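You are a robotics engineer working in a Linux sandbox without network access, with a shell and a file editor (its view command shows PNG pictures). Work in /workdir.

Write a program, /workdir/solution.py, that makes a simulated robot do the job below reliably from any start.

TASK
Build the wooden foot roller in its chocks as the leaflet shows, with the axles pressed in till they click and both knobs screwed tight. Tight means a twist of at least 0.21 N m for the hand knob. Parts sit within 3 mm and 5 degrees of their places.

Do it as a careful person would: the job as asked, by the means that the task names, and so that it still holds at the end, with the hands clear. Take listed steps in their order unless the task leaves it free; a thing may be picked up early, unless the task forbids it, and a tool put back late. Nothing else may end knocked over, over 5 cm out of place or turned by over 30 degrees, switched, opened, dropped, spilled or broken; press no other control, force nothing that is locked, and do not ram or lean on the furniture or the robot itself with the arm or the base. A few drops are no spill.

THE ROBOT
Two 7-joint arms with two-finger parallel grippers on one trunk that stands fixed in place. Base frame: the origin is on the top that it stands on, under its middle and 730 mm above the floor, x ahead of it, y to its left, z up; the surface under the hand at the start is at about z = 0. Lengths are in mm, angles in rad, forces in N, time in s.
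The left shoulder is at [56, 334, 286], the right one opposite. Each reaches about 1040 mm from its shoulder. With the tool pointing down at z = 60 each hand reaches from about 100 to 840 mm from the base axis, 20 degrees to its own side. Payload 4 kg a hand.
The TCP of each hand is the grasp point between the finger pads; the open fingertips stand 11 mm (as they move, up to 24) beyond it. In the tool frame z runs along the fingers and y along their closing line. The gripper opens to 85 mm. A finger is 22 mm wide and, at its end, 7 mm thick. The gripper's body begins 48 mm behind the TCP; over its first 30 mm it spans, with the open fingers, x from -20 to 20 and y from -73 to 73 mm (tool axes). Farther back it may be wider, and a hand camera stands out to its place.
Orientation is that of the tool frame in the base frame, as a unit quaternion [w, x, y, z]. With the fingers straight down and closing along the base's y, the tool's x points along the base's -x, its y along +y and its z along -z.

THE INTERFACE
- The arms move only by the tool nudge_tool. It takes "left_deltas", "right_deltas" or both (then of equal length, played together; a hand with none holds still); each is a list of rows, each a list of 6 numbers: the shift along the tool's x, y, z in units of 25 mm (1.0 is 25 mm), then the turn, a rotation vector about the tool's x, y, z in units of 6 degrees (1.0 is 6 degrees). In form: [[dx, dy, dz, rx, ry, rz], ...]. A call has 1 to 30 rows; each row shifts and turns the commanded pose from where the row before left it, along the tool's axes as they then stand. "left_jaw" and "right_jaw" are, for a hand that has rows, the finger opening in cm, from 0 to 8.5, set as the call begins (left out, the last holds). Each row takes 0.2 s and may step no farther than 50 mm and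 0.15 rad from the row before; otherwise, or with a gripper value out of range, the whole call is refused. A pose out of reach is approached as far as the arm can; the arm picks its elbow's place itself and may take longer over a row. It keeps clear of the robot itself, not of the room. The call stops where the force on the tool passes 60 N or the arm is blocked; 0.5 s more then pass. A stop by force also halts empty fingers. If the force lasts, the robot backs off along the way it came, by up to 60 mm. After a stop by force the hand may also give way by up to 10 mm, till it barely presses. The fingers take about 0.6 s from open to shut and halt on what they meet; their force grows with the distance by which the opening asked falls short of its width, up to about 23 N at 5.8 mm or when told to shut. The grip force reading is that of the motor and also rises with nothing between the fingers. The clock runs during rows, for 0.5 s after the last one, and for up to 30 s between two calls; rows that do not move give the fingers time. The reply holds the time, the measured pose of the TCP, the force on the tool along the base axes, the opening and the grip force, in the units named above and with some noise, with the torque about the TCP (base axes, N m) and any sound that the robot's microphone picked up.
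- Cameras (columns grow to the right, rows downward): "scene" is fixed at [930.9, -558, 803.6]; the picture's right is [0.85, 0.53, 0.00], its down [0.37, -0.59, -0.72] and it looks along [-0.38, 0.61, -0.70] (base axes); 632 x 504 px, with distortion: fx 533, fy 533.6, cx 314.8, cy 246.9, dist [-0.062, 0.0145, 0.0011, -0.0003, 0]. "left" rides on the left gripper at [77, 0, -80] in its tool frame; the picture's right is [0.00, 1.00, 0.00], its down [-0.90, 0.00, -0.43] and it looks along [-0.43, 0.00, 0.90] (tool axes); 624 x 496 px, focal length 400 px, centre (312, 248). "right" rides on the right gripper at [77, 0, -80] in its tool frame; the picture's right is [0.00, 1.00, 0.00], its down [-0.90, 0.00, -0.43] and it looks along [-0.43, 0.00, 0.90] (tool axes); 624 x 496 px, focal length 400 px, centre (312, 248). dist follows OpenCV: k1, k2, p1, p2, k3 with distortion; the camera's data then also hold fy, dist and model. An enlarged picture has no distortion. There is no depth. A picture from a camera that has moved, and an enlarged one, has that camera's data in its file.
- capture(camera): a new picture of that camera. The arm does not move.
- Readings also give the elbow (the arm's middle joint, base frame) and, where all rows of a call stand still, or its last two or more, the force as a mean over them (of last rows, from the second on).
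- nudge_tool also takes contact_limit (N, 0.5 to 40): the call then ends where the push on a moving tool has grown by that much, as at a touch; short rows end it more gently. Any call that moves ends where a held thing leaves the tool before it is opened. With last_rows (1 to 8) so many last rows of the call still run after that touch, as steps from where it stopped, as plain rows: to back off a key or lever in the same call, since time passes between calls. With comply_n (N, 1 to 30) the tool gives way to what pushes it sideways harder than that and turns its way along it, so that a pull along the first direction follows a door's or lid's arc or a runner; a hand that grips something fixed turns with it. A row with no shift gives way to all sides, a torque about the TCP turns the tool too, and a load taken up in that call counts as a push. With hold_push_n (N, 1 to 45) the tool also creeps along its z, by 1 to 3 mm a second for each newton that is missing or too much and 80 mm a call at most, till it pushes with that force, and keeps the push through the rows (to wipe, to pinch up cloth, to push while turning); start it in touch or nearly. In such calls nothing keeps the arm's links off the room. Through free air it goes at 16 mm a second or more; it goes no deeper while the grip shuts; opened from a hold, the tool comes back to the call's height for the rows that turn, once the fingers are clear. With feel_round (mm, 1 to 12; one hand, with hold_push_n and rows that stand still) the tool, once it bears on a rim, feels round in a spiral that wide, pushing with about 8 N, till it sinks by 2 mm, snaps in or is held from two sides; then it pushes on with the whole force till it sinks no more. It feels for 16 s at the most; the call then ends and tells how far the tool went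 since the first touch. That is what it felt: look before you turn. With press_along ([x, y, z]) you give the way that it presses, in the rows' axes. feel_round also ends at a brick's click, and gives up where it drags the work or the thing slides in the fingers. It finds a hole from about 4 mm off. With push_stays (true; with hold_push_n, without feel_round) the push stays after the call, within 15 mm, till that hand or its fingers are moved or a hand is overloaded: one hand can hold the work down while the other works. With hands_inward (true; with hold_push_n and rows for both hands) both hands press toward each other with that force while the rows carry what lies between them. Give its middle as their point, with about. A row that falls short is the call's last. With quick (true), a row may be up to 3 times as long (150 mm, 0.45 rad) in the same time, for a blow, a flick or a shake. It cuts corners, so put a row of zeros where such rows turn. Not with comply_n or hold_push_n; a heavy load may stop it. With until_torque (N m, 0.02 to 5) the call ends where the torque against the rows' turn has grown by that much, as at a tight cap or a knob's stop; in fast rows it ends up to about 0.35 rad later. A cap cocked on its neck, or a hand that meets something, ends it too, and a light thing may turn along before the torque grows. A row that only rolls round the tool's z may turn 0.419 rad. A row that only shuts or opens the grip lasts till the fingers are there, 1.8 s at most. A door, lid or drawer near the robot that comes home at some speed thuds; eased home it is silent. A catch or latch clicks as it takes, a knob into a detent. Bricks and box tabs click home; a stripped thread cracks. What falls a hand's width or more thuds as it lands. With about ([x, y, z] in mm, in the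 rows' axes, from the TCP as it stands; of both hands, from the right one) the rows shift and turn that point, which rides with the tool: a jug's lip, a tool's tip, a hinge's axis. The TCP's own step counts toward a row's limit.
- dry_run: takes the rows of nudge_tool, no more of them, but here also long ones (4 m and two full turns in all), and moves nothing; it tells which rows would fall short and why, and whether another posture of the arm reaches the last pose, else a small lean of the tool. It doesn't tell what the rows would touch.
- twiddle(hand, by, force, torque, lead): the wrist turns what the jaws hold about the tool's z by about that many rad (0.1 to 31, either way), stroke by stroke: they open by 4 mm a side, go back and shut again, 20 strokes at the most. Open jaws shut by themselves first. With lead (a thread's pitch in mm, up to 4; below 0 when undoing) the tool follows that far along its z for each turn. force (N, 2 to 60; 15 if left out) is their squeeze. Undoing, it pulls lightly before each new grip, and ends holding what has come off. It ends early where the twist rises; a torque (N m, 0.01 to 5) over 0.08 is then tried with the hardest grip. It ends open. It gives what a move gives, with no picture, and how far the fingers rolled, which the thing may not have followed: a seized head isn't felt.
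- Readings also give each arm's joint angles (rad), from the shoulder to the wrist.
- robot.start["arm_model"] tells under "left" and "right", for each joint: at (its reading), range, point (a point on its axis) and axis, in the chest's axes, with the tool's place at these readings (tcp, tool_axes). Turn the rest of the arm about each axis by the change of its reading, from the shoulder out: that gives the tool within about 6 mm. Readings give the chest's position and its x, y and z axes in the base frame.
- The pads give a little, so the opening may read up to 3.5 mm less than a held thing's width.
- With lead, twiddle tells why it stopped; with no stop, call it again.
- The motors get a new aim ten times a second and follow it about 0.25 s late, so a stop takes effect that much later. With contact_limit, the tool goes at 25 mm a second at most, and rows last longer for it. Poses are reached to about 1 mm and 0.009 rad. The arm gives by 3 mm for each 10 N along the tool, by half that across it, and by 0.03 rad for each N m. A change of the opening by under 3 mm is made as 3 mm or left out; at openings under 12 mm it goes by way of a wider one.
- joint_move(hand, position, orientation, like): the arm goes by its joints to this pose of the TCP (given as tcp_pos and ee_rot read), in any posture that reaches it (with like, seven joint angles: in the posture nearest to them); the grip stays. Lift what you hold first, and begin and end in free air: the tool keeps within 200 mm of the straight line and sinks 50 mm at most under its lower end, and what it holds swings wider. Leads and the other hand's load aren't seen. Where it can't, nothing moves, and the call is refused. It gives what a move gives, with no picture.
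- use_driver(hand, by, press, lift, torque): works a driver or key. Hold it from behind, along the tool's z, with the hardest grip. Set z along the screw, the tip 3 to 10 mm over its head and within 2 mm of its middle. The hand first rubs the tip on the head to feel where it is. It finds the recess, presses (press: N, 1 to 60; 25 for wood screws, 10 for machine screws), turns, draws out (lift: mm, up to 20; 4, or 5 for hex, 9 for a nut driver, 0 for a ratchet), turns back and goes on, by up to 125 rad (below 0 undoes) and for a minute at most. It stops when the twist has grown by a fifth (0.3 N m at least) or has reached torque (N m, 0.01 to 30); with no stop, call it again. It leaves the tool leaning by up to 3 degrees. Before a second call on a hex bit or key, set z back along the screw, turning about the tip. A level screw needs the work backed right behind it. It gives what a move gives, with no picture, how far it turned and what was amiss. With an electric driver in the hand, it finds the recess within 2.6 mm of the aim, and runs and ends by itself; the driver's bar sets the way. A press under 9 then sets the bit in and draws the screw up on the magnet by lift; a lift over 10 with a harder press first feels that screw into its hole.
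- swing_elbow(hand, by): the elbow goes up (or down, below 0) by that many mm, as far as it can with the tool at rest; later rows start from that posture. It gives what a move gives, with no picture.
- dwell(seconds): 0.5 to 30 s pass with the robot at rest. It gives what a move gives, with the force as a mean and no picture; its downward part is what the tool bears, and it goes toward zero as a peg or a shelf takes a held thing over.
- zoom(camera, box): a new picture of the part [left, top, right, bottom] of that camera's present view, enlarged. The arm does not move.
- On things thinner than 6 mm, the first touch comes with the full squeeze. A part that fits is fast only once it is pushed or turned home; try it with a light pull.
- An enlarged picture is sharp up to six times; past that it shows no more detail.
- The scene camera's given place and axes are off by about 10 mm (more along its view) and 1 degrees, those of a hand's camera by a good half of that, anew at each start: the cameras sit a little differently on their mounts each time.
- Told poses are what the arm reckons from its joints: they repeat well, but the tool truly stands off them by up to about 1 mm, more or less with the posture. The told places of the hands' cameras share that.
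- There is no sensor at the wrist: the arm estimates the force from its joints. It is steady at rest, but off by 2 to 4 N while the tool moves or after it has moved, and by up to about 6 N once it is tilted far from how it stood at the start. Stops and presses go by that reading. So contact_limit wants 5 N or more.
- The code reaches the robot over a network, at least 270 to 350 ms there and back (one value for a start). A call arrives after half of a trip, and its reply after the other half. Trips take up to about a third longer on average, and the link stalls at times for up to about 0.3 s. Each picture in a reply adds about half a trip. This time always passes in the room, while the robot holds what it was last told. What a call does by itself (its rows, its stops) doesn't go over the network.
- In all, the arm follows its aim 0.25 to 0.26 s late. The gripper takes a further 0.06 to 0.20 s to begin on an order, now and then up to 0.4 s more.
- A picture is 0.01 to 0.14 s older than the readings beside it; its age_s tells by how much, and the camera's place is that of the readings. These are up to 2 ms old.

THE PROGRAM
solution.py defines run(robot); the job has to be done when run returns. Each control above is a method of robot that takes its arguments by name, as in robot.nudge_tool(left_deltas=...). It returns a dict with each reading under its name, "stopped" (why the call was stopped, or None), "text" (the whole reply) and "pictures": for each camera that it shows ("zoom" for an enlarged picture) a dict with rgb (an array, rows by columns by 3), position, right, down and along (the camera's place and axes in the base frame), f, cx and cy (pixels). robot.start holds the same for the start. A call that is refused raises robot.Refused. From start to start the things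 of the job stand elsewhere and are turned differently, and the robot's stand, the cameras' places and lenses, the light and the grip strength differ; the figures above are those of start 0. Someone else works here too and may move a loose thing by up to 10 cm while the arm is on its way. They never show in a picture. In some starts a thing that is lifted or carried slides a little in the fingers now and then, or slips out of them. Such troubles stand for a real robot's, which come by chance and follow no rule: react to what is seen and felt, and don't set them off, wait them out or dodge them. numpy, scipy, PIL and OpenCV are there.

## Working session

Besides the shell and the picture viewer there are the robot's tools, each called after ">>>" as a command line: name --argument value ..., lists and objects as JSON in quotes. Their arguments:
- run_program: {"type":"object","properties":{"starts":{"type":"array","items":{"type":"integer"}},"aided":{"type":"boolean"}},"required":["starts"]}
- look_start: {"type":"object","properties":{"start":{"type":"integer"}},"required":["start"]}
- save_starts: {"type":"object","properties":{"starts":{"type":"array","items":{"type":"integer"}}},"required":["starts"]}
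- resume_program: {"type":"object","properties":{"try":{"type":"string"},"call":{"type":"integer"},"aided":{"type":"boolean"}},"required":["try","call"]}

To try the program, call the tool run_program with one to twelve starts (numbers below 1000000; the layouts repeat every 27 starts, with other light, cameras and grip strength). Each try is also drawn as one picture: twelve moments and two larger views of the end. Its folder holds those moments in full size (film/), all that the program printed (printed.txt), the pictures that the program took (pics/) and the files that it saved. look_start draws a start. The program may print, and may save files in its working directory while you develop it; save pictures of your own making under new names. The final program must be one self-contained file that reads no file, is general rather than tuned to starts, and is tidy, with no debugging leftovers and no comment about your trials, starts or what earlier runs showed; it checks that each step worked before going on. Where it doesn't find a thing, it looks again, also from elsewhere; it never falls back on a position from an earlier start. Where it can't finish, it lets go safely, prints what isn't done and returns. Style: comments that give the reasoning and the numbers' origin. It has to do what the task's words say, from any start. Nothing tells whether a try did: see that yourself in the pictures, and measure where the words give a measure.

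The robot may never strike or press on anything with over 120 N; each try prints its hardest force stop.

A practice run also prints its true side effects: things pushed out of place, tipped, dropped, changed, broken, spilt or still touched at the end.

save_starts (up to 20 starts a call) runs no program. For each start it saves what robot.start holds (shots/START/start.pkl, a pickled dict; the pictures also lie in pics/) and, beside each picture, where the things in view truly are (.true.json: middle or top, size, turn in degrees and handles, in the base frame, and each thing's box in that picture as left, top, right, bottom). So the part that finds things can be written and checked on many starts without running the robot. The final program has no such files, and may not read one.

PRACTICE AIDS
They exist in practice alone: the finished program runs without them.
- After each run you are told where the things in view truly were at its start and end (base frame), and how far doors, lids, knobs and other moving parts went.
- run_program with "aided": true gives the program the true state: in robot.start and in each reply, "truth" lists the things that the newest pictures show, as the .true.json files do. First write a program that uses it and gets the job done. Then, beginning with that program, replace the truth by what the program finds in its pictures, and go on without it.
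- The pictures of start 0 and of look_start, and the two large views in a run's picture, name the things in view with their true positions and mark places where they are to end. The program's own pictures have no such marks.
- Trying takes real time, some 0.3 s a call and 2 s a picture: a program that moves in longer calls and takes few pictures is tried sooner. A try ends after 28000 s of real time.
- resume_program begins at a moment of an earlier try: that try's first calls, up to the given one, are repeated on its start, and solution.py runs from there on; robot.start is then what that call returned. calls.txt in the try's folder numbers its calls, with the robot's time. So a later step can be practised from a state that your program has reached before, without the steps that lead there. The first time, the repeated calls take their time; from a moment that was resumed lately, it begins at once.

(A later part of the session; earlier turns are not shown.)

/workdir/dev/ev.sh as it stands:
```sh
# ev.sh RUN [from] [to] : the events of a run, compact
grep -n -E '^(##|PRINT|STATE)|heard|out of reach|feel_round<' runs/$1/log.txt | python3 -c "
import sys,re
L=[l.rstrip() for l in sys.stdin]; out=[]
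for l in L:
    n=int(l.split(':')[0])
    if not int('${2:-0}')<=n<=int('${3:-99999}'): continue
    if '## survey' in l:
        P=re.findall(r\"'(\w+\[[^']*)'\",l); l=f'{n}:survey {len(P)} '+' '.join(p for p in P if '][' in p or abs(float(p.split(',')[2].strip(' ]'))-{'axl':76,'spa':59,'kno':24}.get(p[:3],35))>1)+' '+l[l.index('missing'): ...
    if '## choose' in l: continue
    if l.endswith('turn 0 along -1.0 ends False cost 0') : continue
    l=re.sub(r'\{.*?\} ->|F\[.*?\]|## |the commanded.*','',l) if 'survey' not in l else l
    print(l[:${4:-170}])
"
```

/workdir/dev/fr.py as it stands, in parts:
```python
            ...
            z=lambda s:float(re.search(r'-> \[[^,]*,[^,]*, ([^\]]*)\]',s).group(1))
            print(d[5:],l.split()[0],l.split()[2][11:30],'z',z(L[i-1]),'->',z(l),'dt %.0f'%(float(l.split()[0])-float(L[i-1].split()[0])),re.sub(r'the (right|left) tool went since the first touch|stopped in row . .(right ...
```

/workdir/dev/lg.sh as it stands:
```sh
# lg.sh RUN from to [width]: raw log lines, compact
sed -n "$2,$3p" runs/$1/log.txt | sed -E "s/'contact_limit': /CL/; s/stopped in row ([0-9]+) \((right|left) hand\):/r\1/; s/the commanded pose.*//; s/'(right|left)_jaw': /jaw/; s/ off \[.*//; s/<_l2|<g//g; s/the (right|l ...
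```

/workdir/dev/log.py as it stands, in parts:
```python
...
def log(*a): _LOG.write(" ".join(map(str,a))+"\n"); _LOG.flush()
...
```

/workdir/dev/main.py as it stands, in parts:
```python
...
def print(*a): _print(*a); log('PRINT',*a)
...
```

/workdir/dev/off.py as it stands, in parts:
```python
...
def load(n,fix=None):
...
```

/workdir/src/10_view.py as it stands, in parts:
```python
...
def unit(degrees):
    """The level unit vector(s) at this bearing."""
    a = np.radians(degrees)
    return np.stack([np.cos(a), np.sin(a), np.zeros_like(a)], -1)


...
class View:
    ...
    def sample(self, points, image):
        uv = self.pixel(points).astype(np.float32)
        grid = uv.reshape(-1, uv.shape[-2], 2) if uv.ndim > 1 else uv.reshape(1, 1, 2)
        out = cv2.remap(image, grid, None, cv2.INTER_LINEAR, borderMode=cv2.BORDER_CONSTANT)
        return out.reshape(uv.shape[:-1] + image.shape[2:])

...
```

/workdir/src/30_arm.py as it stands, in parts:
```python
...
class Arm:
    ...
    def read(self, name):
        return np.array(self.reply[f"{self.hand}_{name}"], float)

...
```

>>> run_program --starts '[69,55,56,58,62,75,77,80]' --aided true

```text
start 69: the program ran to its end; ended at 1570 s after 601 calls; force stops 0; side effects: none; picture: runs/025_start69/film.png
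truly, at the start (base frame, mm): ribbed roller middle [655.0, -143.0, 35.0], turned -54.0 degrees; studded roller middle [605.0, 346.0, 35.0], turned -16.0 degrees; waisted roller middle [453.0, 256.0, 35.0], turned -55.0 degrees; studded roller middle [402.0, -207.0, 35.0], turned 174.0 degrees; ribbed roller middle [581.0, 219.0, 35.0], turned -164.0 degrees; studded roller middle [619.0, -53.0, 35.0], turned 14.0 degrees; ribbed roller middle [503.0, -298.0, 35.0], turned 174.0 degrees; waisted roller middle [662.0, -243.0, 35.0], turned -174.0 degrees; ribbed roller middle [545.0, 351.0, 35.0], turned -9.0 degrees; studded roller middle [571.0, 286.0, 35.0], turned 140.0 degrees; spacer middle [633.0, -95.0, 59.0], turned 90.0 degrees; spacer middle [633.0, 145.0, 59.0], turned 90.0 degrees; side rail with holes middle [423.0, 25.0, 20.0], turned 90.0 degrees; axle middle [438.0, -365.0, 76.0], turned 90.0 degrees; axle middle [438.0, -320.0, 76.0], turned 90.0 degrees; axle middle [438.0, -275.0, 76.0], turned 90.0 degrees
truly, at the end (base frame, mm): ribbed roller middle [533.0, -14.0, 97.0], turned -55.0 degrees; studded roller middle [534.0, 65.0, 51.0], turned -24.0 degrees; waisted roller middle [533.0, 25.0, 51.0], turned -24.0 degrees; studded roller middle [533.0, -54.0, 97.0], turned 103.0 degrees; ribbed roller middle [534.0, 66.0, 97.0], turned 175.0 degrees; studded roller middle [533.0, -14.0, 51.0], turned 23.0 degrees; ribbed roller middle [533.0, -55.0, 51.0], turned 126.0 degrees; waisted roller middle [533.0, 26.0, 97.0], turned -174.0 degrees; ribbed roller middle [533.0, 105.0, 51.0], turned -66.0 degrees; studded roller middle [533.0, 105.0, 97.0], turned 140.0 degrees; spacer middle [532.0, -97.0, 75.0], turned 89.0 degrees; spacer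 middle [533.0, 147.0, 75.0], turned 89.0 degrees; side rail with holes middle [532.0, 25.0, 130.0], turned 90.0 degrees; hand knob middle [534.0, 147.0, 150.0], turned -56.0 degrees; hand knob middle [533.0, -97.0, 150.0], turned -86.0 degrees; small yellow t-shirt middle [243.0, -379.0, 28.0], its own corners (two of the hem, then the upper outer ends) [[306.0, -397.0, 2.0], [277.0, -310.0, 2.0], [247.0, -283.0, 1.0], [287.0, -461.0, 1.0]], the middle of its top edge [143.0, -358.0, 2.0], 20% lying open
Setback: injected axle.
The foot roller is built.

start 55: the program ran to its end; ended at 2081 s after 1151 calls; force stops 0; side effects: none; picture: runs/025_start55/film.png
truly, at the start (base frame, mm): ribbed roller middle [605.0, -395.0, 35.0], turned 50.0 degrees; studded roller middle [611.0, 267.0, 35.0], turned -129.0 degrees; waisted roller middle [577.0, 140.0, 35.0], turned 105.0 degrees; studded roller middle [635.0, -239.0, 35.0], turned -33.0 degrees; ribbed roller middle [554.0, 231.0, 35.0], turned -162.0 degrees; studded roller middle [628.0, -135.0, 35.0], turned 103.0 degrees; ribbed roller middle [500.0, -276.0, 35.0], turned 58.0 degrees; waisted roller middle [511.0, -345.0, 35.0], turned 157.0 degrees; ribbed roller middle [628.0, 145.0, 35.0], turned 90.0 degrees; studded roller middle [469.0, 215.0, 35.0], turned 180.0 degrees; spacer middle [633.0, -195.0, 59.0], turned 90.0 degrees; spacer middle [633.0, 45.0, 59.0], turned 90.0 degrees; side rail with holes middle [423.0, -75.0, 20.0], turned 90.0 degrees; axle middle [438.0, -465.0, 76.0], turned 90.0 degrees; axle middle [438.0, -420.0, 76.0], turned 90.0 degrees; axle middle [438.0, -375.0, 76.0], turned 90.0 degrees
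truly, at the end (base frame, mm): ribbed roller middle [605.0, -395.0, 35.0], turned 50.0 degrees; studded roller middle [611.0, 267.0, 35.0], turned -129.0 degrees; waisted roller middle [577.0, 140.0, 35.0], turned 105.0 degrees; studded roller middle [635.0, -239.0, 35.0], turned -32.0 degrees; ribbed roller middle [554.0, 231.0, 35.0], turned -162.0 degrees; studded roller middle [628.0, -135.0, 35.0], turned 103.0 degrees; ribbed roller middle [500.0, -276.0, 35.0], turned 58.0 degrees; waisted roller middle [511.0, -345.0, 35.0], turned 157.0 degrees; ribbed roller middle [628.0, 145.0, 35.0], turned 90.0 degrees; studded roller middle [469.0, 215.0, 35.0], turned 180.0 degrees; spacer middle [633.0, -195.0, 59.0], turned 90.0 degrees; spacer middle [633.0, 45.0, 59.0], turned 90.0 degrees; side rail with holes middle [423.0, -75.0, 20.0], turned 90.0 degrees; axle middle [533.0, -155.0, 76.0], turned 85.0 degrees; axle middle [533.0, -115.0, 76.0], turned 90.0 degrees; axle middle [438.0, -375.0, 76.0], turned 88.0 degrees
Setback: injected axle.
Setback: parts are missing: 1 axle.
Setback: the axle part is not where it was seen.
Setback: parts are missing: 1 axle.
Setback: parts are missing: 1 axle.
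Setback: there is no room to take the axle part.
Setback: parts are missing: 1 axle.
Setback: parts are missing: 1 axle.
Setback: parts are missing: 1 axle.
Setback: parts are missing: 1 axle.
Setback: parts are missing: 1 axle.
Setback: parts are missing: 1 axle.
Setback: parts are missing: 1 axle.
Setback: parts are missing: 1 axle.
Setback: parts are missing: 1 axle.
Setback: parts are missing: 1 axle.
Not finished, as fifteen tries in a row have fitted nothing. Not done: axles, lower rollers, upper rollers, spacers, top rail, knobs.

start 56: the program ran to its end; ended at 1445 s after 543 calls; force stops 0; side effects: none; picture: runs/025_start56/film.png
truly, at the start (base frame, mm): ribbed roller middle [631.0, 44.0, 35.0], turned -170.0 degrees; studded roller middle [579.0, 248.0, 35.0], turned -64.0 degrees; waisted roller middle [608.0, 372.0, 35.0], turned -143.0 degrees; studded roller middle [545.0, -177.0, 35.0], turned 137.0 degrees; ribbed roller middle [449.0, 406.0, 35.0], turned -177.0 degrees; studded roller middle [677.0, -290.0, 35.0], turned -97.0 degrees; ribbed roller middle [620.0, -305.0, 35.0], turned -152.0 degrees; waisted roller middle [558.0, -239.0, 35.0], turned 117.0 degrees; ribbed roller middle [633.0, 234.0, 35.0], turned 123.0 degrees; studded roller middle [539.0, 357.0, 35.0], turned 72.0 degrees; spacer middle [633.0, -95.0, 59.0], turned 90.0 degrees; spacer middle [633.0, 145.0, 59.0], turned 90.0 degrees; side rail with holes middle [423.0, 25.0, 20.0], turned 90.0 degrees; axle middle [438.0, -365.0, 76.0], turned 90.0 degrees; axle middle [438.0, -320.0, 76.0], turned 90.0 degrees; axle middle [438.0, -275.0, 76.0], turned 90.0 degrees
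truly, at the end (base frame, mm): ribbed roller middle [533.0, 64.0, 97.0], turned -169.0 degrees; studded roller middle [533.0, 105.0, 97.0], turned -103.0 degrees; waisted roller middle [533.0, 24.0, 51.0], turned -144.0 degrees; studded roller middle [533.0, -15.0, 51.0], turned 134.0 degrees; ribbed roller middle [533.0, 105.0, 51.0], turned -174.0 degrees; studded roller middle [533.0, -55.0, 97.0], turned -96.0 degrees; ribbed roller middle [533.0, -56.0, 51.0], turned -115.0 degrees; waisted roller middle [533.0, 24.0, 97.0], turned 116.0 degrees; ribbed roller middle [534.0, -15.0, 97.0], turned 124.0 degrees; studded roller middle [533.0, 65.0, 51.0], turned 99.0 degrees; spacer middle [533.0, -98.0, 75.0], turned 90.0 degrees; spacer middle [533.0, 146.0, 75.0], turned 89.0 degrees; side rail with holes middle [533.0, 24.0, 130.0], turned 90.0 degrees; hand knob middle [533.0, -98.0, 150.0], turned -35.0 degrees; hand knob middle [534.0, 146.0, 150.0], turned 164.0 degrees; small yellow t-shirt middle [243.0, -379.0, 28.0], its own corners (two of the hem, then the upper outer ends) [[306.0, -397.0, 2.0], [277.0, -310.0, 2.0], [247.0, -283.0, 1.0], [287.0, -461.0, 1.0]], the middle of its top edge [143.0, -358.0, 2.0], 20% lying open
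Setback: injected axle.
The foot roller is built.

start 58: the program ran to its end; ended at 1480 s after 544 calls; force stops 0; side effects: none; picture: runs/025_start58/film.png
truly, at the start (base frame, mm): ribbed roller middle [480.0, -227.0, 35.0], turned 79.0 degrees; studded roller middle [474.0, 265.0, 35.0], turned 98.0 degrees; waisted roller middle [553.0, 333.0, 35.0], turned -30.0 degrees; studded roller middle [659.0, 28.0, 35.0], turned 170.0 degrees; ribbed roller middle [535.0, 458.0, 35.0], turned 2.0 degrees; studded roller middle [679.0, 129.0, 35.0], turned 171.0 degrees; ribbed roller middle [687.0, -108.0, 35.0], turned -21.0 degrees; waisted roller middle [570.0, -131.0, 35.0], turned 134.0 degrees; ribbed roller middle [464.0, 449.0, 35.0], turned 91.0 degrees; studded roller middle [636.0, 449.0, 35.0], turned 142.0 degrees; spacer middle [633.0, -45.0, 59.0], turned 90.0 degrees; spacer middle [633.0, 195.0, 59.0], turned 90.0 degrees; side rail with holes middle [423.0, 75.0, 20.0], turned 90.0 degrees; axle middle [438.0, -315.0, 76.0], turned 90.0 degrees; axle middle [438.0, -270.0, 76.0], turned 90.0 degrees; axle middle [438.0, -225.0, 76.0], turned 90.0 degrees
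truly, at the end (base frame, mm): ribbed roller middle [533.0, 35.0, 97.0], turned 161.0 degrees; studded roller middle [533.0, 154.0, 97.0], turned 107.0 degrees; waisted roller middle [534.0, 74.0, 97.0], turned -29.0 degrees; studded roller middle [533.0, 35.0, 51.0], turned 159.0 degrees; ribbed roller middle [533.0, 154.0, 51.0], turned 27.0 degrees; studded roller middle [532.0, -6.0, 97.0], turned 170.0 degrees; ribbed roller middle [533.0, -6.0, 51.0], turned -15.0 degrees; waisted roller middle [534.0, 74.0, 51.0], turned 158.0 degrees; ribbed roller middle [533.0, 114.0, 97.0], turned 90.0 degrees; studded roller middle [533.0, 115.0, 51.0], turned 140.0 degrees; spacer middle [533.0, -48.0, 75.0], turned 90.0 degrees; spacer middle [533.0, 196.0, 75.0], turned 90.0 degrees; side rail with holes middle [533.0, 74.0, 130.0], turned 90.0 degrees; hand knob middle [534.0, 197.0, 150.0], turned 126.0 degrees; hand knob middle [533.0, -47.0, 150.0], turned 79.0 degrees; small yellow t-shirt middle [243.0, -329.0, 28.0], its own corners (two of the hem, then the upper outer ends) [[306.0, -347.0, 2.0], [277.0, -260.0, 2.0], [247.0, -233.0, 1.0], [287.0, -411.0, 1.0]], the middle of its top edge [143.0, -308.0, 2.0], 20% lying open
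Setback: injected axle.
The foot roller is built.

start 62: the program ran to its end; ended at 2402 s after 994 calls; force stops 0; side effects: none; picture: runs/025_start62/film.png
truly, at the start (base frame, mm): ribbed roller middle [610.0, -464.0, 35.0], turned -154.0 degrees; studded roller middle [553.0, 237.0, 35.0], turned -88.0 degrees; waisted roller middle [620.0, 157.0, 35.0], turned -11.0 degrees; studded roller middle [684.0, -268.0, 35.0], turned -103.0 degrees; ribbed roller middle [499.0, 186.0, 35.0], turned 4.0 degrees; studded roller middle [645.0, -145.0, 35.0], turned 6.0 degrees; ribbed roller middle [548.0, -423.0, 35.0], turned 90.0 degrees; waisted roller middle [385.0, -430.0, 35.0], turned 101.0 degrees; ribbed roller middle [556.0, 176.0, 35.0], turned 117.0 degrees; studded roller middle [622.0, 252.0, 35.0], turned -176.0 degrees; spacer middle [633.0, -245.0, 59.0], turned 90.0 degrees; spacer middle [633.0, -5.0, 59.0], turned 90.0 degrees; side rail with holes middle [423.0, -125.0, 20.0], turned 90.0 degrees; axle middle [438.0, -515.0, 76.0], turned 90.0 degrees; axle middle [438.0, -470.0, 76.0], turned 90.0 degrees; axle middle [438.0, -425.0, 76.0], turned 90.0 degrees
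truly, at the end (base frame, mm): ribbed roller middle [533.0, -205.0, 51.0], turned -164.0 degrees; studded roller middle [534.0, -45.0, 97.0], turned -89.0 degrees; waisted roller middle [534.0, -125.0, 97.0], turned -11.0 degrees; studded roller middle [533.0, -164.0, 51.0], turned -112.0 degrees; ribbed roller middle [534.0, -85.0, 97.0], turned 3.0 degrees; studded roller middle [533.0, -204.0, 97.0], turned 18.0 degrees; ribbed roller middle [533.0, -165.0, 97.0], turned 89.0 degrees; waisted roller middle [533.0, -126.0, 51.0], turned -161.0 degrees; ribbed roller middle [533.0, -45.0, 51.0], turned 82.0 degrees; studded roller middle [534.0, -85.0, 51.0], turned -150.0 degrees; spacer middle [533.0, -248.0, 75.0], turned 90.0 degrees; spacer middle [534.0, -3.0, 75.0], turned 90.0 degrees; side rail with holes middle [533.0, -125.0, 130.0], turned 90.0 degrees; hand knob middle [533.0, -247.0, 150.0], turned -143.0 degrees; hand knob middle [534.0, -3.0, 150.0], turned 5.0 degrees; small yellow t-shirt middle [243.0, -529.0, 28.0], its own corners (two of the hem, then the upper outer ends) [[306.0, -547.0, 2.0], [277.0, -460.0, 2.0], [247.0, -433.0, 1.0], [287.0, -611.0, 1.0]], the middle of its top edge [143.0, -508.0, 2.0], 20% lying open
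Setback: a part slipped out of the right hand.
Setback: injected axle.
Setback: the top rail had to be drawn clear of the axle part.
Setback: an axle has toppled in the fingers.
Setback: the fingers shut to 0 mm where 8 were expected.
Setback: there is nothing for the studded part to rest on.
The foot roller is built.

start 75: the program ran to its end; ended at 1508 s after 586 calls; force stops 0; side effects: none; picture: runs/025_start75/film.png
truly, at the start (base frame, mm): ribbed roller middle [345.0, -252.0, 35.0], turned 56.0 degrees; studded roller middle [564.0, 148.0, 35.0], turned -128.0 degrees; waisted roller middle [488.0, 120.0, 35.0], turned -100.0 degrees; studded roller middle [427.0, -434.0, 35.0], turned 125.0 degrees; ribbed roller middle [421.0, 282.0, 35.0], turned -17.0 degrees; studded roller middle [522.0, -361.0, 35.0], turned 121.0 degrees; ribbed roller middle [594.0, -246.0, 35.0], turned 0.0 degrees; waisted roller middle [518.0, -266.0, 35.0], turned 6.0 degrees; ribbed roller middle [559.0, 270.0, 35.0], turned -58.0 degrees; studded roller middle [401.0, 228.0, 35.0], turned 95.0 degrees; spacer middle [583.0, -195.0, 59.0], turned 90.0 degrees; spacer middle [583.0, 45.0, 59.0], turned 90.0 degrees; side rail with holes middle [373.0, -75.0, 20.0], turned 90.0 degrees; axle middle [388.0, -465.0, 76.0], turned 90.0 degrees; axle middle [388.0, -420.0, 76.0], turned 90.0 degrees; axle middle [388.0, -375.0, 76.0], turned 90.0 degrees
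truly, at the end (base frame, mm): ribbed roller middle [483.0, -116.0, 97.0], turned 35.0 degrees; studded roller middle [483.0, 4.0, 97.0], turned -128.0 degrees; waisted roller middle [483.0, -75.0, 51.0], turned 90.0 degrees; studded roller middle [482.0, -156.0, 97.0], turned -145.0 degrees; ribbed roller middle [483.0, 4.0, 51.0], turned -22.0 degrees; studded roller middle [483.0, -115.0, 51.0], turned 136.0 degrees; ribbed roller middle [482.0, -156.0, 51.0], turned 12.0 degrees; waisted roller middle [483.0, -76.0, 97.0], turned 156.0 degrees; ribbed roller middle [483.0, -35.0, 97.0], turned -57.0 degrees; studded roller middle [483.0, -36.0, 51.0], turned 52.0 degrees; spacer middle [482.0, -197.0, 75.0], turned 89.0 degrees; spacer middle [484.0, 46.0, 75.0], turned 89.0 degrees; side rail with holes middle [483.0, -75.0, 130.0], turned 89.0 degrees; hand knob middle [483.0, -197.0, 150.0], turned 12.0 degrees; hand knob middle [483.0, 47.0, 150.0], turned -8.0 degrees; small yellow t-shirt middle [193.0, -479.0, 28.0], its own corners (two of the hem, then the upper outer ends) [[256.0, -497.0, 2.0], [227.0, -410.0, 2.0], [197.0, -383.0, 1.0], [237.0, -561.0, 1.0]], the middle of its top edge [93.0, -458.0, 2.0], 20% lying open
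Setback: injected axle.
Setback: the top rail had to be drawn clear of the axle part.
The foot roller is built.

start 77: the program ran to its end; ended at 1506 s after 567 calls; force stops 0; side effects: none; picture: runs/025_start77/film.png
truly, at the start (base frame, mm): ribbed roller middle [604.0, -116.0, 35.0], turned -38.0 degrees; studded roller middle [627.0, 177.0, 35.0], turned -47.0 degrees; waisted roller middle [569.0, 175.0, 35.0], turned -173.0 degrees; studded roller middle [634.0, -429.0, 35.0], turned -156.0 degrees; ribbed roller middle [526.0, 303.0, 35.0], turned 37.0 degrees; studded roller middle [491.0, -434.0, 35.0], turned -169.0 degrees; ribbed roller middle [568.0, -440.0, 35.0], turned -82.0 degrees; waisted roller middle [514.0, -309.0, 35.0], turned 123.0 degrees; ribbed roller middle [503.0, 189.0, 35.0], turned -73.0 degrees; studded roller middle [632.0, 269.0, 35.0], turned -31.0 degrees; spacer middle [633.0, -195.0, 59.0], turned 90.0 degrees; spacer middle [633.0, 45.0, 59.0], turned 90.0 degrees; side rail with holes middle [423.0, -75.0, 20.0], turned 90.0 degrees; axle middle [438.0, -465.0, 76.0], turned 90.0 degrees; axle middle [438.0, -420.0, 76.0], turned 90.0 degrees; axle middle [438.0, -375.0, 76.0], turned 90.0 degrees
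truly, at the end (base frame, mm): ribbed roller middle [532.0, -155.0, 51.0], turned -97.0 degrees; studded roller middle [533.0, 4.0, 97.0], turned -48.0 degrees; waisted roller middle [533.0, -75.0, 51.0], turned -119.0 degrees; studded roller middle [533.0, -115.0, 51.0], turned -165.0 degrees; ribbed roller middle [533.0, 5.0, 51.0], turned 64.0 degrees; studded roller middle [533.0, -156.0, 97.0], turned -89.0 degrees; ribbed roller middle [533.0, -115.0, 97.0], turned -112.0 degrees; waisted roller middle [533.0, -75.0, 97.0], turned 92.0 degrees; ribbed roller middle [533.0, -36.0, 97.0], turned -79.0 degrees; studded roller middle [533.0, -36.0, 51.0], turned -25.0 degrees; spacer middle [532.0, -197.0, 75.0], turned 90.0 degrees; spacer middle [534.0, 46.0, 75.0], turned 89.0 degrees; side rail with holes middle [533.0, -75.0, 130.0], turned 90.0 degrees; hand knob middle [533.0, -197.0, 150.0], turned 83.0 degrees; hand knob middle [533.0, 47.0, 150.0], turned 150.0 degrees; small yellow t-shirt middle [243.0, -479.0, 28.0], its own corners (two of the hem, then the upper outer ends) [[306.0, -497.0, 2.0], [277.0, -410.0, 2.0], [247.0, -383.0, 1.0], [287.0, -561.0, 1.0]], the middle of its top edge [143.0, -458.0, 2.0], 20% lying open
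Setback: injected axle.
Setback: the fingers shut to 0 mm where 32 were expected.
The foot roller is built.

start 80: the program ran to its end; ended at 1391 s after 521 calls; force stops 0; side effects: none; picture: runs/025_start80/film.png
truly, at the start (base frame, mm): ribbed roller middle [384.0, -283.0, 35.0], turned 31.0 degrees; studded roller middle [606.0, 280.0, 35.0], turned -125.0 degrees; waisted roller middle [573.0, 177.0, 35.0], turned 155.0 degrees; studded roller middle [475.0, -419.0, 35.0], turned -84.0 degrees; ribbed roller middle [517.0, 191.0, 35.0], turned 107.0 degrees; studded roller middle [616.0, -14.0, 35.0], turned -175.0 degrees; ribbed roller middle [675.0, -431.0, 35.0], turned -62.0 degrees; waisted roller middle [593.0, -220.0, 35.0], turned -5.0 degrees; ribbed roller middle [625.0, 213.0, 35.0], turned 78.0 degrees; studded roller middle [457.0, 116.0, 35.0], turned 10.0 degrees; spacer middle [633.0, -195.0, 59.0], turned 90.0 degrees; spacer middle [633.0, 45.0, 59.0], turned 90.0 degrees; side rail with holes middle [423.0, -75.0, 20.0], turned 90.0 degrees; axle middle [438.0, -465.0, 76.0], turned 90.0 degrees; axle middle [438.0, -420.0, 76.0], turned 90.0 degrees; axle middle [438.0, -375.0, 76.0], turned 90.0 degrees
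truly, at the end (base frame, mm): studded roller middle [533.0, -36.0, 51.0], turned -129.0 degrees; waisted roller middle [533.0, -74.0, 51.0], turned 50.0 degrees; studded roller middle [533.0, -115.0, 51.0], turned 9.0 degrees; ribbed roller middle [533.0, -155.0, 51.0], turned -50.0 degrees; ribbed roller middle [533.0, 5.0, 51.0], turned 95.0 degrees; spacer middle [533.0, 47.0, 75.0], turned 90.0 degrees; side rail with holes middle [533.0, -75.0, 130.0], turned 90.0 degrees; hand knob middle [533.0, -197.0, 150.0], turned -82.0 degrees; hand knob middle [533.0, 47.0, 150.0], turned -117.0 degrees; small yellow t-shirt middle [243.0, -479.0, 28.0], its own corners (two of the hem, then the upper outer ends) [[306.0, -497.0, 2.0], [277.0, -410.0, 2.0], [247.0, -383.0, 1.0], [287.0, -561.0, 1.0]], the middle of its top edge [143.0, -458.0, 2.0], 20% lying open
Setback: injected axle.
The foot roller is built.
```

```bash
cd /workdir; for s in 69 55 56 58 62 75 77 80; do echo == $s; grep -h 'STATE\|## taps axle\|feel_round<' runs/025_start$s/log.txt | sed -E "s/\{.*\} ->//; s/the (right|left) tool went since the first touch/went/" | cut -c1-150; done; bash dev/ev.sh 025_start55 120 700 200 | head -20
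```

```text
== 69
## taps axle 0 [0.2 0. ]
## taps axle -1 [-0.1  0. ]
STATE INJECT axle f=0.01 [('axle', [-217, -26], 16, 90)]
## taps axle 0 [ 0.1 -0.1]
## taps axle 0 [0.  0.3]
## taps axle 11 11 0 [0.  1.5]
== 55
## taps axle 10 11 -1 [-0.5 -1. ]
## taps axle 0 [ 0.1 -0.1]
STATE INJECT axle f=-0.02 []
## taps axle 0 [0.1 0. ]
## taps axle 0 [-0.1  0.3]
== 56
## taps axle 0 [0.1 0.1]
## taps axle 0 [-0.1  0.6]
STATE INJECT axle f=0.62 [('axle', [17, -60], 16, 90)]
## taps axle 0 [-0.2  0.5]
## taps axle 0 [-0.2  0.3]
## taps axle 8 9 -2 [-0.2  1.3]
== 58
## taps axle 0 [-0.3 -0. ]
198.7 r feel_round<tap_home<_t2   [530.4, 35.7, 90.5] y-90.0 F[1.3, 0.4, 4.0] gap 8.0 ['went: [-2.2, 0.7, -12.0]', 'heard: snap', 'stopped in row 3 (r
## taps axle 10 11 11 [-2.1 -0.1]
STATE INJECT axle f=0.38 []
## taps axle 11 11 0 [0.  0.7]
## taps axle -1 [-0.3  0.2]
## taps axle -2 [-0.   0.9]
== 62
## taps axle 11 11 0 [ 0.3 -1.4]
## taps axle 11 11 0 [-0.  -1.4]
STATE INJECT axle f=0.49 [('axle', [-66, -84], 16, 90)]
455.4 r feel_round<tap_home<_t2   [531.6, -125.4, 91.5] y-89.7 F[1.7, -0.3, 0.8] gap 7.9 ['went: [-1.7, 1.0, -11.5]', 'stopped in row 3 (right hand): 
## taps axle 10 11 11 [-1.7 -0.2]
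## taps axle -1 [-0.5 -0.3]
745.8 l feel_round<tap_home<_t2   [537.2, -41.9, 97.4] y90.2 F[-4.3, -0.1, 7.6] gap 7.9 ['went: [3.2, 2.8, -3.6]']
746.9 l rise<feel_round<tap_home   -> [538.3, -40.4, 112.1] y90.1 F[0.1, -0.8, 0.3] gap 7.9 
## taps axle 9 9 9 5 5 4 4 4 [ 0.2 -3.6]
## taps axle 1 [0.4 0.7]
== 75
## taps axle 0 [-0.3  0.9]
## taps axle 0 [0.3 0.3]
STATE INJECT axle f=0.63 [('axle', [-47, -83], 16, 90)]
## taps axle 0 [0.1 0.1]
## taps axle 0 [0.9 0.3]
## taps axle 10 10 -1 [0.3 1.2]
== 77
## taps axle 0 [ 0.  -0.3]
## taps axle 10 11 0 [-0.1 -1.5]
STATE INJECT axle f=0.26 [('axle', [-117, -76], 16, 90)]
## taps axle -0 [-0. -0.]
416.4 r feel_round<tap_home<_t2   [531.2, -35.1, 89.7] y-90.2 F[0.1, 1.6, -2.1] gap 7.9 ['went: [-1.4, 1.8, -12.2]', 'heard: snap', 'stopped in row 3 
## taps axle 10 11 10 [-1.7  0.1]
## taps axle -1 [0.1 0. ]
== 80
## taps axle -1 [ 0.2 -0. ]
## taps axle -1 [ 0.4 -0.2]
STATE INJECT axle f=0.06 [('axle', [-232, -81], 42, 90)]
## taps axle -1 [ 0.4 -0.5]
## taps axle 0 [0.  0.1]
## taps axle -4 [-0.3 -0.8]
120:STATE INJECT axle f=-0.02 []
121:PRINT Setback: injected axle.
189:survey 16  missing {'axle': 1}
194:sight axle[437.9, -330.5, 76.0]
201:take True right yaw -90 tilt 0 turn 0 along -1.0 ends False cost 25 load [-0.4 -0.  14.9]
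207:taps axle 0 [0.1 0. ]
210:359.4 r rise<press_axle<fit   -> [533.5, -75.4, 90.8] y-90.0  gap 8.0 ['heard: snap']
218:sight axle[438.2, -285.9, 76.0]
225:take True right yaw -90 tilt 0 turn 0 along -1.0 ends False cost 25 load [-0.5  0.  15.2]
231:taps axle 0 [-0.1  0.3]
234:400.1 r rise<press_axle<fit   -> [533.2, -34.9, 91.0] y-89.6  gap 8.0 ['heard: snap']
238:PRINT Setback: parts are missing: 1 axle.
306:survey 15 axle[287.9, -192.7, 4.0][0.98, 0.22, 0.0] missing {}
311:PRINT Setback: the axle part is not where it was seen.
378:survey 14  missing {'axle': 1}
380:PRINT Setback: parts are missing: 1 axle.
447:survey 14  missing {'axle': 1}
449:PRINT Setback: parts are missing: 1 axle.
516:survey 15 axle[275.4, 132.9, 4.0][-0.03, 1.0, 0.0] missing {}
518:PRINT Setback: there is no room to take the axle part.
```

```bash
cd /workdir; bash dev/ev.sh 025_start62 100 1400 190 | grep -v 'tilt 0 turn 0 along -5.0\|sight \(ribbed\|studded\|waisted\)\|taps \(ribbed\|studded\|waisted\) [-0-9]*~* \[' | head -60
```

```text
106:take True right yaw -90 tilt 0 turn 0 along -1.0 ends False cost 25 load [ 0.6  0.  14.7]
117:taps axle 11 11 0 [ 0.3 -1.4]
120:206.2 r rise<press_axle<fit   -> [533.2, -206.0, 90.7] y-89.8  gap 7.9 ['heard: snap']
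128:sight axle[438.6, -470.2, 76.0]
135:take True right yaw -90 tilt 0 turn 0 along -1.0 ends False cost 25 load [-0.7  0.  14.9]
146:taps axle 11 11 0 [-0.  -1.4]
150:259.1 r rise<press_axle<fit   -> [533.3, -165.1, 87.7] y-90.0  gap 7.9 ['heard: snap']
158:sight axle[438.4, -425.2, 76.0]
165:take True right yaw -90 tilt 0 turn 0 along -1.0 ends False cost 25 load [-0.5 -0.  15.1]
168:286.1 r t2<lower<_l2   [503.4, -218.7, 282.8] y-89.7  gap 21.6 ['heard: thud']
170:STATE INJECT axle f=0.49 [('axle', [-66, -84], 16, 90)]
171:PRINT Setback: injected axle.
239:survey 17 axle[448.3, -191.9, 16.0][-0.03, 1.0, 0.0] missing {}
244:sight axle[438.6, -380.5, 76.0]
251:take True right yaw -90 tilt 0 turn 0 along -1.0 ends False cost 25 load [ 0.4 -0.  15.4]
262:455.4 r feel_round<tap_home<_t2   [531.6, -125.4, 91.5] y-89.7  gap 7.9 ['the right tool went since the first touch: [-1.7, 1.0, -11.5]', 'stopped in row 3 (right hand): it sank and bear
263:taps axle 10 11 11 [-1.7 -0.2]
266:458.7 r rise<press_axle<fit   -> [532.4, -125.0, 90.4] y-89.7  gap 7.9 ['heard: snap']
274:sight axle[438.5, -335.7, 76.0]
281:take True right yaw -90 tilt 0 turn 0 along -1.0 ends False cost 25 load [-0.1 -0.  14.8]
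286:498.9 r touches<t3<tap_home   [532.7, -85.0, 90.7] y-89.8  gap 7.9 ['heard: snap', 'stopped in row 7 (right hand): TOUCH']
287:taps axle -1 [-0.5 -0.3]
303:PRINT Setback: the top rail had to be drawn clear of the axle part.
371:survey 15 axle[447.8, -191.1, 16.0][-0.03, 1.0, 0.0] missing {}
376:sight axle[448.8, -192.1, 16.0][0.0, 1.0, 0.0]
385:take True right yaw -90 tilt 0 turn 0 along -50 ends False cost 35 load [49.8  0.  22. ]
406:745.8 l feel_round<tap_home<_t2   [537.2, -41.9, 97.4] y90.2  gap 7.9 ['the left tool went since the first touch: [3.2, 2.8, -3.6]']
407:746.9 l rise<feel_round<tap_home   -> [538.3, -40.4, 112.1] y90.1  gap 7.9
423:taps axle 9 9 9 5 5 4 4 4 [ 0.2 -3.6]
431:PRINT Setback: an axle has toppled in the fingers.
441:put_down axle[624.4, 71.0, 57.3]
507:survey 15 axle[679.8, 117.7, 16.0][0.04, 1.0, 0.0] missing {}
512:sight axle[678.9, 119.4, 16.0][0.04, 1.0, 0.0]
521:take True left yaw 268 tilt 0 turn 0 along -50 ends False cost 30 load [50.  -0.  22.3]
529:PRINT Setback: the fingers shut to 0 mm where 8 were expected.
538:put_down axle[424.4, 246.0, 16.0][-0.0, -1.0, 0.0]
604:survey 15 axle[428.4, 335.3, 4.0][-0.03, 1.0, 0.0] missing {}
609:sight axle[426.4, 337.5, 4.0][-0.0, -1.0, -0.0]
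610:take False left yaw 270 tilt 0 turn 0 along -50 ends False cost 3 load None
616:sight axle[427.4, 337.8, 4.0][-0.0, -1.0, -0.0]
625:take True left yaw 270 tilt 0 turn 0 along 50 ends False cost 34 load [50.2 -0.  34.1]
631:put_down axle[424.4, 246.0, 16.0][-0.0, -1.0, 0.0]
637:sight axle[424.4, 247.8, 16.0][-0.0, -1.0, -0.0]
646:take True left yaw 90 tilt 0 turn 0 along -40 ends False cost 29 load [40.5 -0.  22.1]
661:taps axle 1 [0.4 0.7]
664:1253.1 r rise<press_axle<fit   -> [533.2, -43.8, 91.3] y-89.6  gap 7.9 ['heard: snap']
848:taps studded 29 -3~ [0.6 0.9]
849:PRINT Setback: there is nothing for the studded part to rest on.
859:put_down studded[624.3, -353.1, 35.0]
884:survey 5  missing {}
908:sight spacer[633.6, -244.9, 59.0]
914:take True right yaw -90 tilt 0 turn 0 along 19.0 ends False cost 25 load [ 0.2  0.  35.1]
919:taps spacer -1 [ 0.1 -0.6]
926:sight spacer[633.4, -5.0, 59.0]
932:take True right yaw -90 tilt 0 turn 0 along 19.0 ends False cost 25 load [-0.1 -0.  35.8]
937:taps spacer 0 [0.3 0.6]
954:taps rail 6 [-0.4  0.3]
960:is_down True 137.2
967:sight knob[482.1, 135.9, 24.0]
975:take True left yaw 90 tilt 0 turn 0 along -1.0 ends False cost 25 load [ 0.1 -0.  14.6]
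```

```bash
cd /workdir; bash dev/lg.sh 025_start62 376 408 140; echo; bash dev/lg.sh 025_start62 521 540 140; echo;  bash dev/lg.sh 025_start62 836 862 150
```

```text
## sight axle[448.8, -192.1, 16.0][0.0, 1.0, 0.0]
657.6 r rise<travel<take   -> [449.7, -244.6, 204.4] y-88.5 F[0.2, -2.0, -1.3] gap 85.2 
659.2 r travel<take  {jaw2.0} -> [449.3, -241.8, 204.9] y-90.0 F[0.2, -0.6, -2.4] gap 19.9 
660.5 r travel<take   -> [448.6, -241.9, 180.1] y-90.0 F[1.1, -0.5, -2.9] gap 19.9 
661.6 r descend<take   -> [448.7, -241.8, 180.4] y-90.0 F[1.1, -0.5, -2.9] gap 19.9 
668.4 r touches<descend<take  {CL7.0} -> [448.3, -241.7, 37.7] y-90.0 F[-0.2, 0.0, -1.8] gap 19.9 
670.3 r set_jaw<close_on<take  {jaw0.0} -> [448.4, -241.8, 38.0] y-90.0 F[0.0, 0.2, -1.6] gap 7.9 
672.0 r rise<take   -> [448.8, -241.6, 62.8] y-90.0 F[0.1, 0.6, -3.5] gap 7.9 
674.1 r rise<take   -> [448.3, -241.4, 234.3] y-90.0 F[1.2, -1.1, -4.3] gap 7.9 
## take True right yaw -90 tilt 0 turn 0 along -50 ends False cost 35 load [49.8  0.  22. ]
676.4 r travel<hand_over<fetch   -> [473.5, -154.7, 330.1] y-90.1 F[1.1, -0.4, 0.7] gap 7.9 
682.2 l travel<hand_over<fetch  {jaw2.4} -> [474.5, -26.7, 425.6] y-89.8 F[-0.6, -0.1, 1.0] gap 24.4 
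684.5 l travel<hand_over<fetch  {jaw2.4} -> [474.6, -26.7, 425.8] y-90.0 F[-0.4, -1.2, -3.2] gap 24.4 
689.1 l touches<hand_over<fetch  {CL7.0} -> [474.0, -94.5, 358.0] y-90.0 F[-0.7, 0.9, -1.1] gap 24.4 
691.3 l set_jaw<close_on<hand_over  {jaw0.0} -> [473.9, -94.2, 357.9] y-90.1 F[-1.4, 0.5, -0.5] gap 7.9 
693.4 r set_jaw<hand_over<fetch  {jaw3.0} -> [473.7, -154.6, 329.8] y-90.1 F[0.3, -0.6, 1.7] gap 30.0 
694.7 r hand_over<fetch<advance   -> [473.1, -211.4, 387.2] y-90.3 F[1.3, 1.0, -0.1] gap 30.0 
697.6 r travel<park<use   -> [379.4, -540.8, 339.5] y-90.0 F[3.2, 0.6, -2.4] gap 30.0 
699.8 l travel<lower   -> [474.2, -93.5, 358.5] y-90.2 F[-0.4, 0.0, 1.5] gap 7.9 
705.7 l travel<lower   -> [533.8, -45.3, 280.3] y90.0 F[-1.5, -0.6, 0.8] gap 7.9 
707.5 l travel<lower   -> [533.5, -45.4, 157.0] y90.2 F[-0.4, -1.5, 0.8] gap 7.9 
708.7 l tap_home<_t2<lower   -> [533.4, -45.6, 157.2] y90.1 F[-0.7, -1.6, 1.0] gap 7.9 
715.6 l touches<t3<tap_home  {CL7.0} -> [533.8, -45.5, 101.0] y90.1 F[-1.2, -0.2, 6.9] gap 7.9 
717.4 l touches<t3<tap_home  {CL7.0} -> [533.4, -46.6, 100.9] y90.1 F[-2.1, -0.8, 0.4] gap 7.9 ['r4 TOUCH']
718.5 l rise<tap_home<_t2   -> [533.7, -45.0, 114.8] y89.6 F[-0.1, 0.3, -1.2] gap 7.9 
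719.7 l tap_home<_t2<lower   -> [533.3, -46.3, 114.3] y90.2 F[-1.2, -1.5, 0.0] gap 7.9 
722.9 l touches<t3<tap_home  {CL7.0} -> [533.7, -46.8, 100.7] y90.2 F[0.2, -1.5, 1.7] gap 7.9 ['r11 TOUCH']
724.0 l rise<tap_home<_t2   -> [533.6, -46.3, 115.5] y90.2 F[-1.0, -0.6, -0.5] gap 7.9 
725.2 l tap_home<_t2<lower   -> [534.1, -44.0, 114.9] y90.2 F[-0.8, -1.2, -0.1] gap 7.9 
728.3 l touches<t3<tap_home  {CL7.0} -> [533.9, -44.5, 101.2] y90.2 F[-0.6, -1.4, 0.5] gap 7.9 ['r11 TOUCH']
745.8 l feel_round<tap_home<_t2  {'hold_push_n': 8, 'feel_round': 6} -> [537.2, -41.9, 97.4] y90.2 F[-4.3, -0.1, 7.6] gap 7.9 ['went: [3.2, 
746.9 l rise<feel_round<tap_home   -> [538.3, -40.4, 112.1] y90.1 F[0.1, -0.8, 0.3] gap 7.9 
748.0 l rise<tap_home<_t2   -> [537.8, -40.5, 114.4] y90.1 F[-0.9, 0.0, 0.7] gap 7.9 

## take True left yaw 268 tilt 0 turn 0 along -50 ends False cost 30 load [50.  -0.  22.3]
958.0 l travel<hand_over<fetch   -> [472.9, -95.7, 330.3] y90.2 F[-0.5, -0.7, 0.1] gap 7.9 
960.3 l travel<hand_over<fetch   -> [472.9, -95.8, 330.6] y90.1 F[-0.1, 0.2, -1.5] gap 7.9 
966.1 r travel<hand_over<fetch  {jaw2.4} -> [473.8, -223.9, 427.8] y89.8 F[-0.1, -0.2, -1.4] gap 24.0 
968.3 r travel<hand_over<fetch  {jaw2.4} -> [473.7, -224.2, 428.8] y89.7 F[0.3, 1.3, -0.9] gap 24.0 
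973.2 r touches<hand_over<fetch  {CL7.0} -> [473.2, -155.9, 360.7] y90.2 F[0.5, 0.2, 0.4] gap 24.0 
975.1 r set_jaw<close_on<hand_over  {jaw0.0} -> [473.4, -156.2, 360.9] y90.2 F[0.5, 0.2, 0.3] gap 0.0 
977.2 r set_jaw<close_on<hand_over  {jaw2.4} -> [473.4, -156.2, 360.9] y90.2 F[0.4, 0.1, 0.4] gap 24.0 
PRINT Setback: the fingers shut to 0 mm where 8 were expected.
979.1 r set_jaw<release<let_go  {jaw3.4} -> [473.4, -156.2, 360.9] y90.2 F[0.4, 0.1, 0.4] gap 34.0 
980.3 r riseo_home<let_go   -> [473.7, -155.9, 400.3] y90.0 F[2.5, 0.0, -1.9] gap 34.0 
991.5 r go_home<let_go joint_move  -> [379.9, -540.0, 399.7] y-90.2 F[2.0, -1.1, -2.9] gap 34.0 
995.3 l travel<put_down   -> [425.5, 296.6, 234.6] y89.8 F[-0.9, 0.3, 0.4] gap 7.9 
997.5 l travel<put_down   -> [425.4, 295.7, 67.5] y89.8 F[-1.4, 0.0, 1.1] gap 7.9 
1000.1 l touches<put_down  {CL7.0} -> [425.9, 295.6, 38.4] y89.8 F[-0.3, -0.4, 1.5] gap 7.9 ['r8 TOUCH']
1001.8 l set_jaw<release<put_down  {jaw2.4} -> [426.0, 295.7, 38.3] y89.8 F[0.0, 0.0, 0.9] gap 24.0 
1003.5 l rise<put_down   -> [426.2, 295.6, 88.4] y89.8 F[-2.0, -1.1, 0.9] gap 24.0 
## put_down axle[424.4, 246.0, 16.0][-0.0, -1.0, 0.0]
1005.6 l set_jaw<release<let_go  {jaw3.4} -> [426.2, 295.4, 87.9] y89.8 F[-2.2, -0.9, 1.0] gap 34.0 
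1008.1 l riseo_home<let_go   -> [426.1, 295.4, 399.2] y89.8 F[-1.0, -0.6, 0.6] gap 34.0 

## sight studded[645.4, -145.2, 35.0]
1551.5 r descend<take   -> [645.5, -145.4, 136.4] y-90.2 F[0.9, -1.5, -1.5] gap 48.8 
1556.1 r touches<descend<take  {CL7.0} -> [645.7, -144.8, 46.2] y-90.2 F[0.6, -1.3, -1.4] gap 48.8 
1558.2 r set_jaw<close_on<take  {jaw0.0} -> [646.0, -145.2, 46.4] y-89.8 F[-0.4, -1.4, -2.1] gap 31.6 
1559.9 r rise<take   -> [645.7, -145.3, 71.5] y-89.7 F[0.1, -0.7, -3.8] gap 31.6 
1562.6 r rise<take   -> [645.3, -145.5, 217.8] y-90.2 F[1.3, 0.0, -2.5] gap 31.2 
## take True right yaw -90 tilt 0 turn 0 along -5.0 ends False cost 25 load [ 0.  -0.  11.4]
1564.5 r travel<lower   -> [532.7, -205.2, 217.4] y-90.2 F[3.2, 0.6, -2.5] gap 31.2 
1565.9 r travel<lower   -> [533.2, -204.7, 201.3] y-89.7 F[0.1, 0.6, -1.5] gap 31.2 
1567.0 r tap_home<_t2<lower   -> [533.3, -204.6, 201.5] y-89.7 F[0.0, 0.6, -1.6] gap 31.2 
1571.0 r touches<t3<tap_home  {CL7.0} -> [533.6, -204.8, 137.5] y-89.7 F[-0.2, -0.5, -1.3] gap 30.4 ['r15 TOUCH']
1573.5 r touches<t3<tap_home  {CL12} -> [534.0, -203.8, 105.3] y-89.8 F[-1.3, -1.9, 6.2] gap 30.4 
## taps studded 29 -3~ [0.6 0.9]
PRINT Setback: there is nothing for the studded part to rest on.
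1575.4 l set_jaw<release<let_go  {jaw5.8} -> [381.1, 539.9, 341.9] y89.9 F[-1.4, -1.0, -0.1] gap 58.3 
1576.7 l riseo_home<let_go   -> [380.8, 539.7, 402.5] y89.9 F[0.0, -0.7, 1.3] gap 58.3 
1577.9 l go_home<let_go joint_move  -> [379.6, 539.4, 399.7] y90.0 F[-0.6, -1.6, 1.1] gap 58.3 
1580.1 r rise<travel<put_down   -> [533.1, -204.8, 219.3] y-89.7 F[1.4, 0.1, -3.5] gap 30.4 
1582.8 r travel<put_down   -> [622.9, -352.6, 219.0] y-90.0 F[0.4, -1.2, -2.5] gap 30.4 
1585.4 r travel<put_down   -> [623.3, -353.3, 76.1] y-90.2 F[1.2, -0.1, -2.3] gap 30.4 
1588.1 r touches<put_down  {CL7.0} -> [622.8, -352.8, 43.1] y-90.2 F[1.1, 0.1, -1.1] gap 30.4 ['r8 TOUCH']
1590.2 r set_jaw<release<put_down  {jaw4.6} -> [623.3, -353.7, 43.0] y-90.2 F[2.0, 0.6, -2.0] gap 45.6 
1592.0 r rise<put_down   -> [623.4, -353.6, 93.8] y-90.2 F[-1.3, -0.6, -2.7] gap 45.6 
## put_down studded[624.3, -353.1, 35.0]
1593.9 r set_jaw<release<let_go  {jaw5.6} -> [623.3, -353.5, 93.4] y-90.2 F[-1.2, -0.6, -2.7] gap 56.9 
1597.2 r riseo_home<let_go   -> [623.9, -353.8, 399.5] y-90.0 F[0.7, 0.3, -2.4] gap 56.9 
1600.4 r go_home<let_go joint_move  -> [379.9, -540.3, 400.2] y-90.1 F[0.6, -0.5, -3.9] gap 56.9 
```

```bash
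cd /workdir; cat > tmp/tip.py <<'E'
import sys; sys.path.insert(0,'dev')
from off import *
import re
offsets=np.arange(-14,14.1,.25)
def contrast(view,depth,r0=3.2,r1=4.6):
    arc=unit(np.arange(-75,76,15))
    inner,outer=(np.log(view.sample(view.tool_pos+(offsets[:,None,None]*[1,0,0]+r*arc+[0,0,depth])@view.tool_rot.T,view.rgb)+8) for r in(r0,r1))
    return np.linalg.norm(inner-outer,axis=-1)
for run in sorted(glob.glob('runs/02[45]_*')):
    L=open(run+'/log.txt').read().split('\n'); o=[]
    for i,l in enumerate(L):
        m=re.match(r'\s+PIC (v\d+) take',l)
        if m:
            x,_,z=map(float,re.search(r'load \[(.*)\]',L[i+1]).group(1).split()); v=load(f'{run}/{m.group(1)}')
            c=contrast(v,z+60); s=np.percentile(c,30,axis=1); k=s.argmax(); far=np.abs(offsets-offsets[k])>2.5
            tap=next((t for t in L[i:] if t.startswith('## taps') or 'INJECT' in t),'')
            o.append(f"{offsets[k]-x:+.1f}({s[k]:.2f}/{s[far].max():.2f})"+('!' if ' 38' in tap else ''))
    print(run[5:],*o)
E
python3 tmp/tip.py
```

```text
024_start46 -0.2(1.32/0.13) -0.1(0.68/0.15) -0.3(0.90/0.18) -0.4(0.86/0.17) -0.6(0.96/0.11)
024_start66 +0.6(1.76/0.18) +0.4(0.76/0.20) +0.6(1.49/0.13) +14.3(1.10/0.19)! +0.5(1.25/0.22)
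024_start67 +0.3(1.38/0.14) +0.6(1.17/0.19) +0.4(1.50/0.63) -0.3(1.33/0.30) +0.7(1.43/0.25)
024_start68 +0.6(1.14/0.21) +2.1(0.59/0.17) +0.4(1.53/0.16) +0.6(1.53/0.14) +0.6(1.50/0.16)
024_start69 +3.2(1.15/0.09) +3.6(1.18/0.20) +3.0(1.21/0.23) +11.1(0.47/0.31) +13.8(0.53/0.23)
024_start70 +0.4(1.30/0.11) +0.7(1.03/0.10) +0.3(1.11/0.12) +0.5(0.99/0.14) +0.3(1.05/0.10)
024_start71 +1.3(1.65/0.22) +1.2(1.24/0.33) +1.1(1.30/0.21) +0.8(1.11/0.21) +1.2(1.18/0.19)
024_start72 -0.6(1.21/0.10) -0.1(0.95/0.17) -1.1(1.19/0.17) -0.1(1.27/0.18) +0.2(1.26/0.15)
025_start55 -0.4(1.32/0.11) +0.4(0.46/0.16) -0.0(1.17/0.13) +0.4(0.42/0.10) -0.2(0.86/0.10)
025_start56 +0.6(1.28/0.15) +0.3(1.19/0.56) +0.5(1.23/0.16) +0.3(1.11/0.21) -0.2(1.22/0.17)
025_start58 +0.4(0.99/0.14) -0.2(0.75/0.44) -0.5(0.75/0.12) +1.2(1.31/0.55) +0.3(1.26/0.12)
025_start62 -0.6(1.36/0.19) -0.1(1.28/0.54) -0.2(1.24/0.13) -0.4(1.13/0.11) -0.1(0.98/0.12)
025_start69 +0.2(1.09/0.07) +0.8(0.50/0.12) +0.1(1.00/0.12) -0.1(0.35/0.18) -0.2(0.32/0.21)
025_start75 -0.4(1.30/0.10) -0.1(0.50/0.10) +0.2(0.96/0.38) +0.3(0.86/0.09) -0.3(0.92/0.09)
025_start77 +0.2(1.00/0.14) -0.1(1.02/0.48) +2.5(0.93/0.17) -0.2(0.89/0.12) -0.4(0.95/0.13)
025_start80 -0.6(1.06/0.12) -1.1(0.52/0.14) +0.0(0.99/0.21) -1.2(0.58/0.10) -0.3(0.91/0.11)
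```

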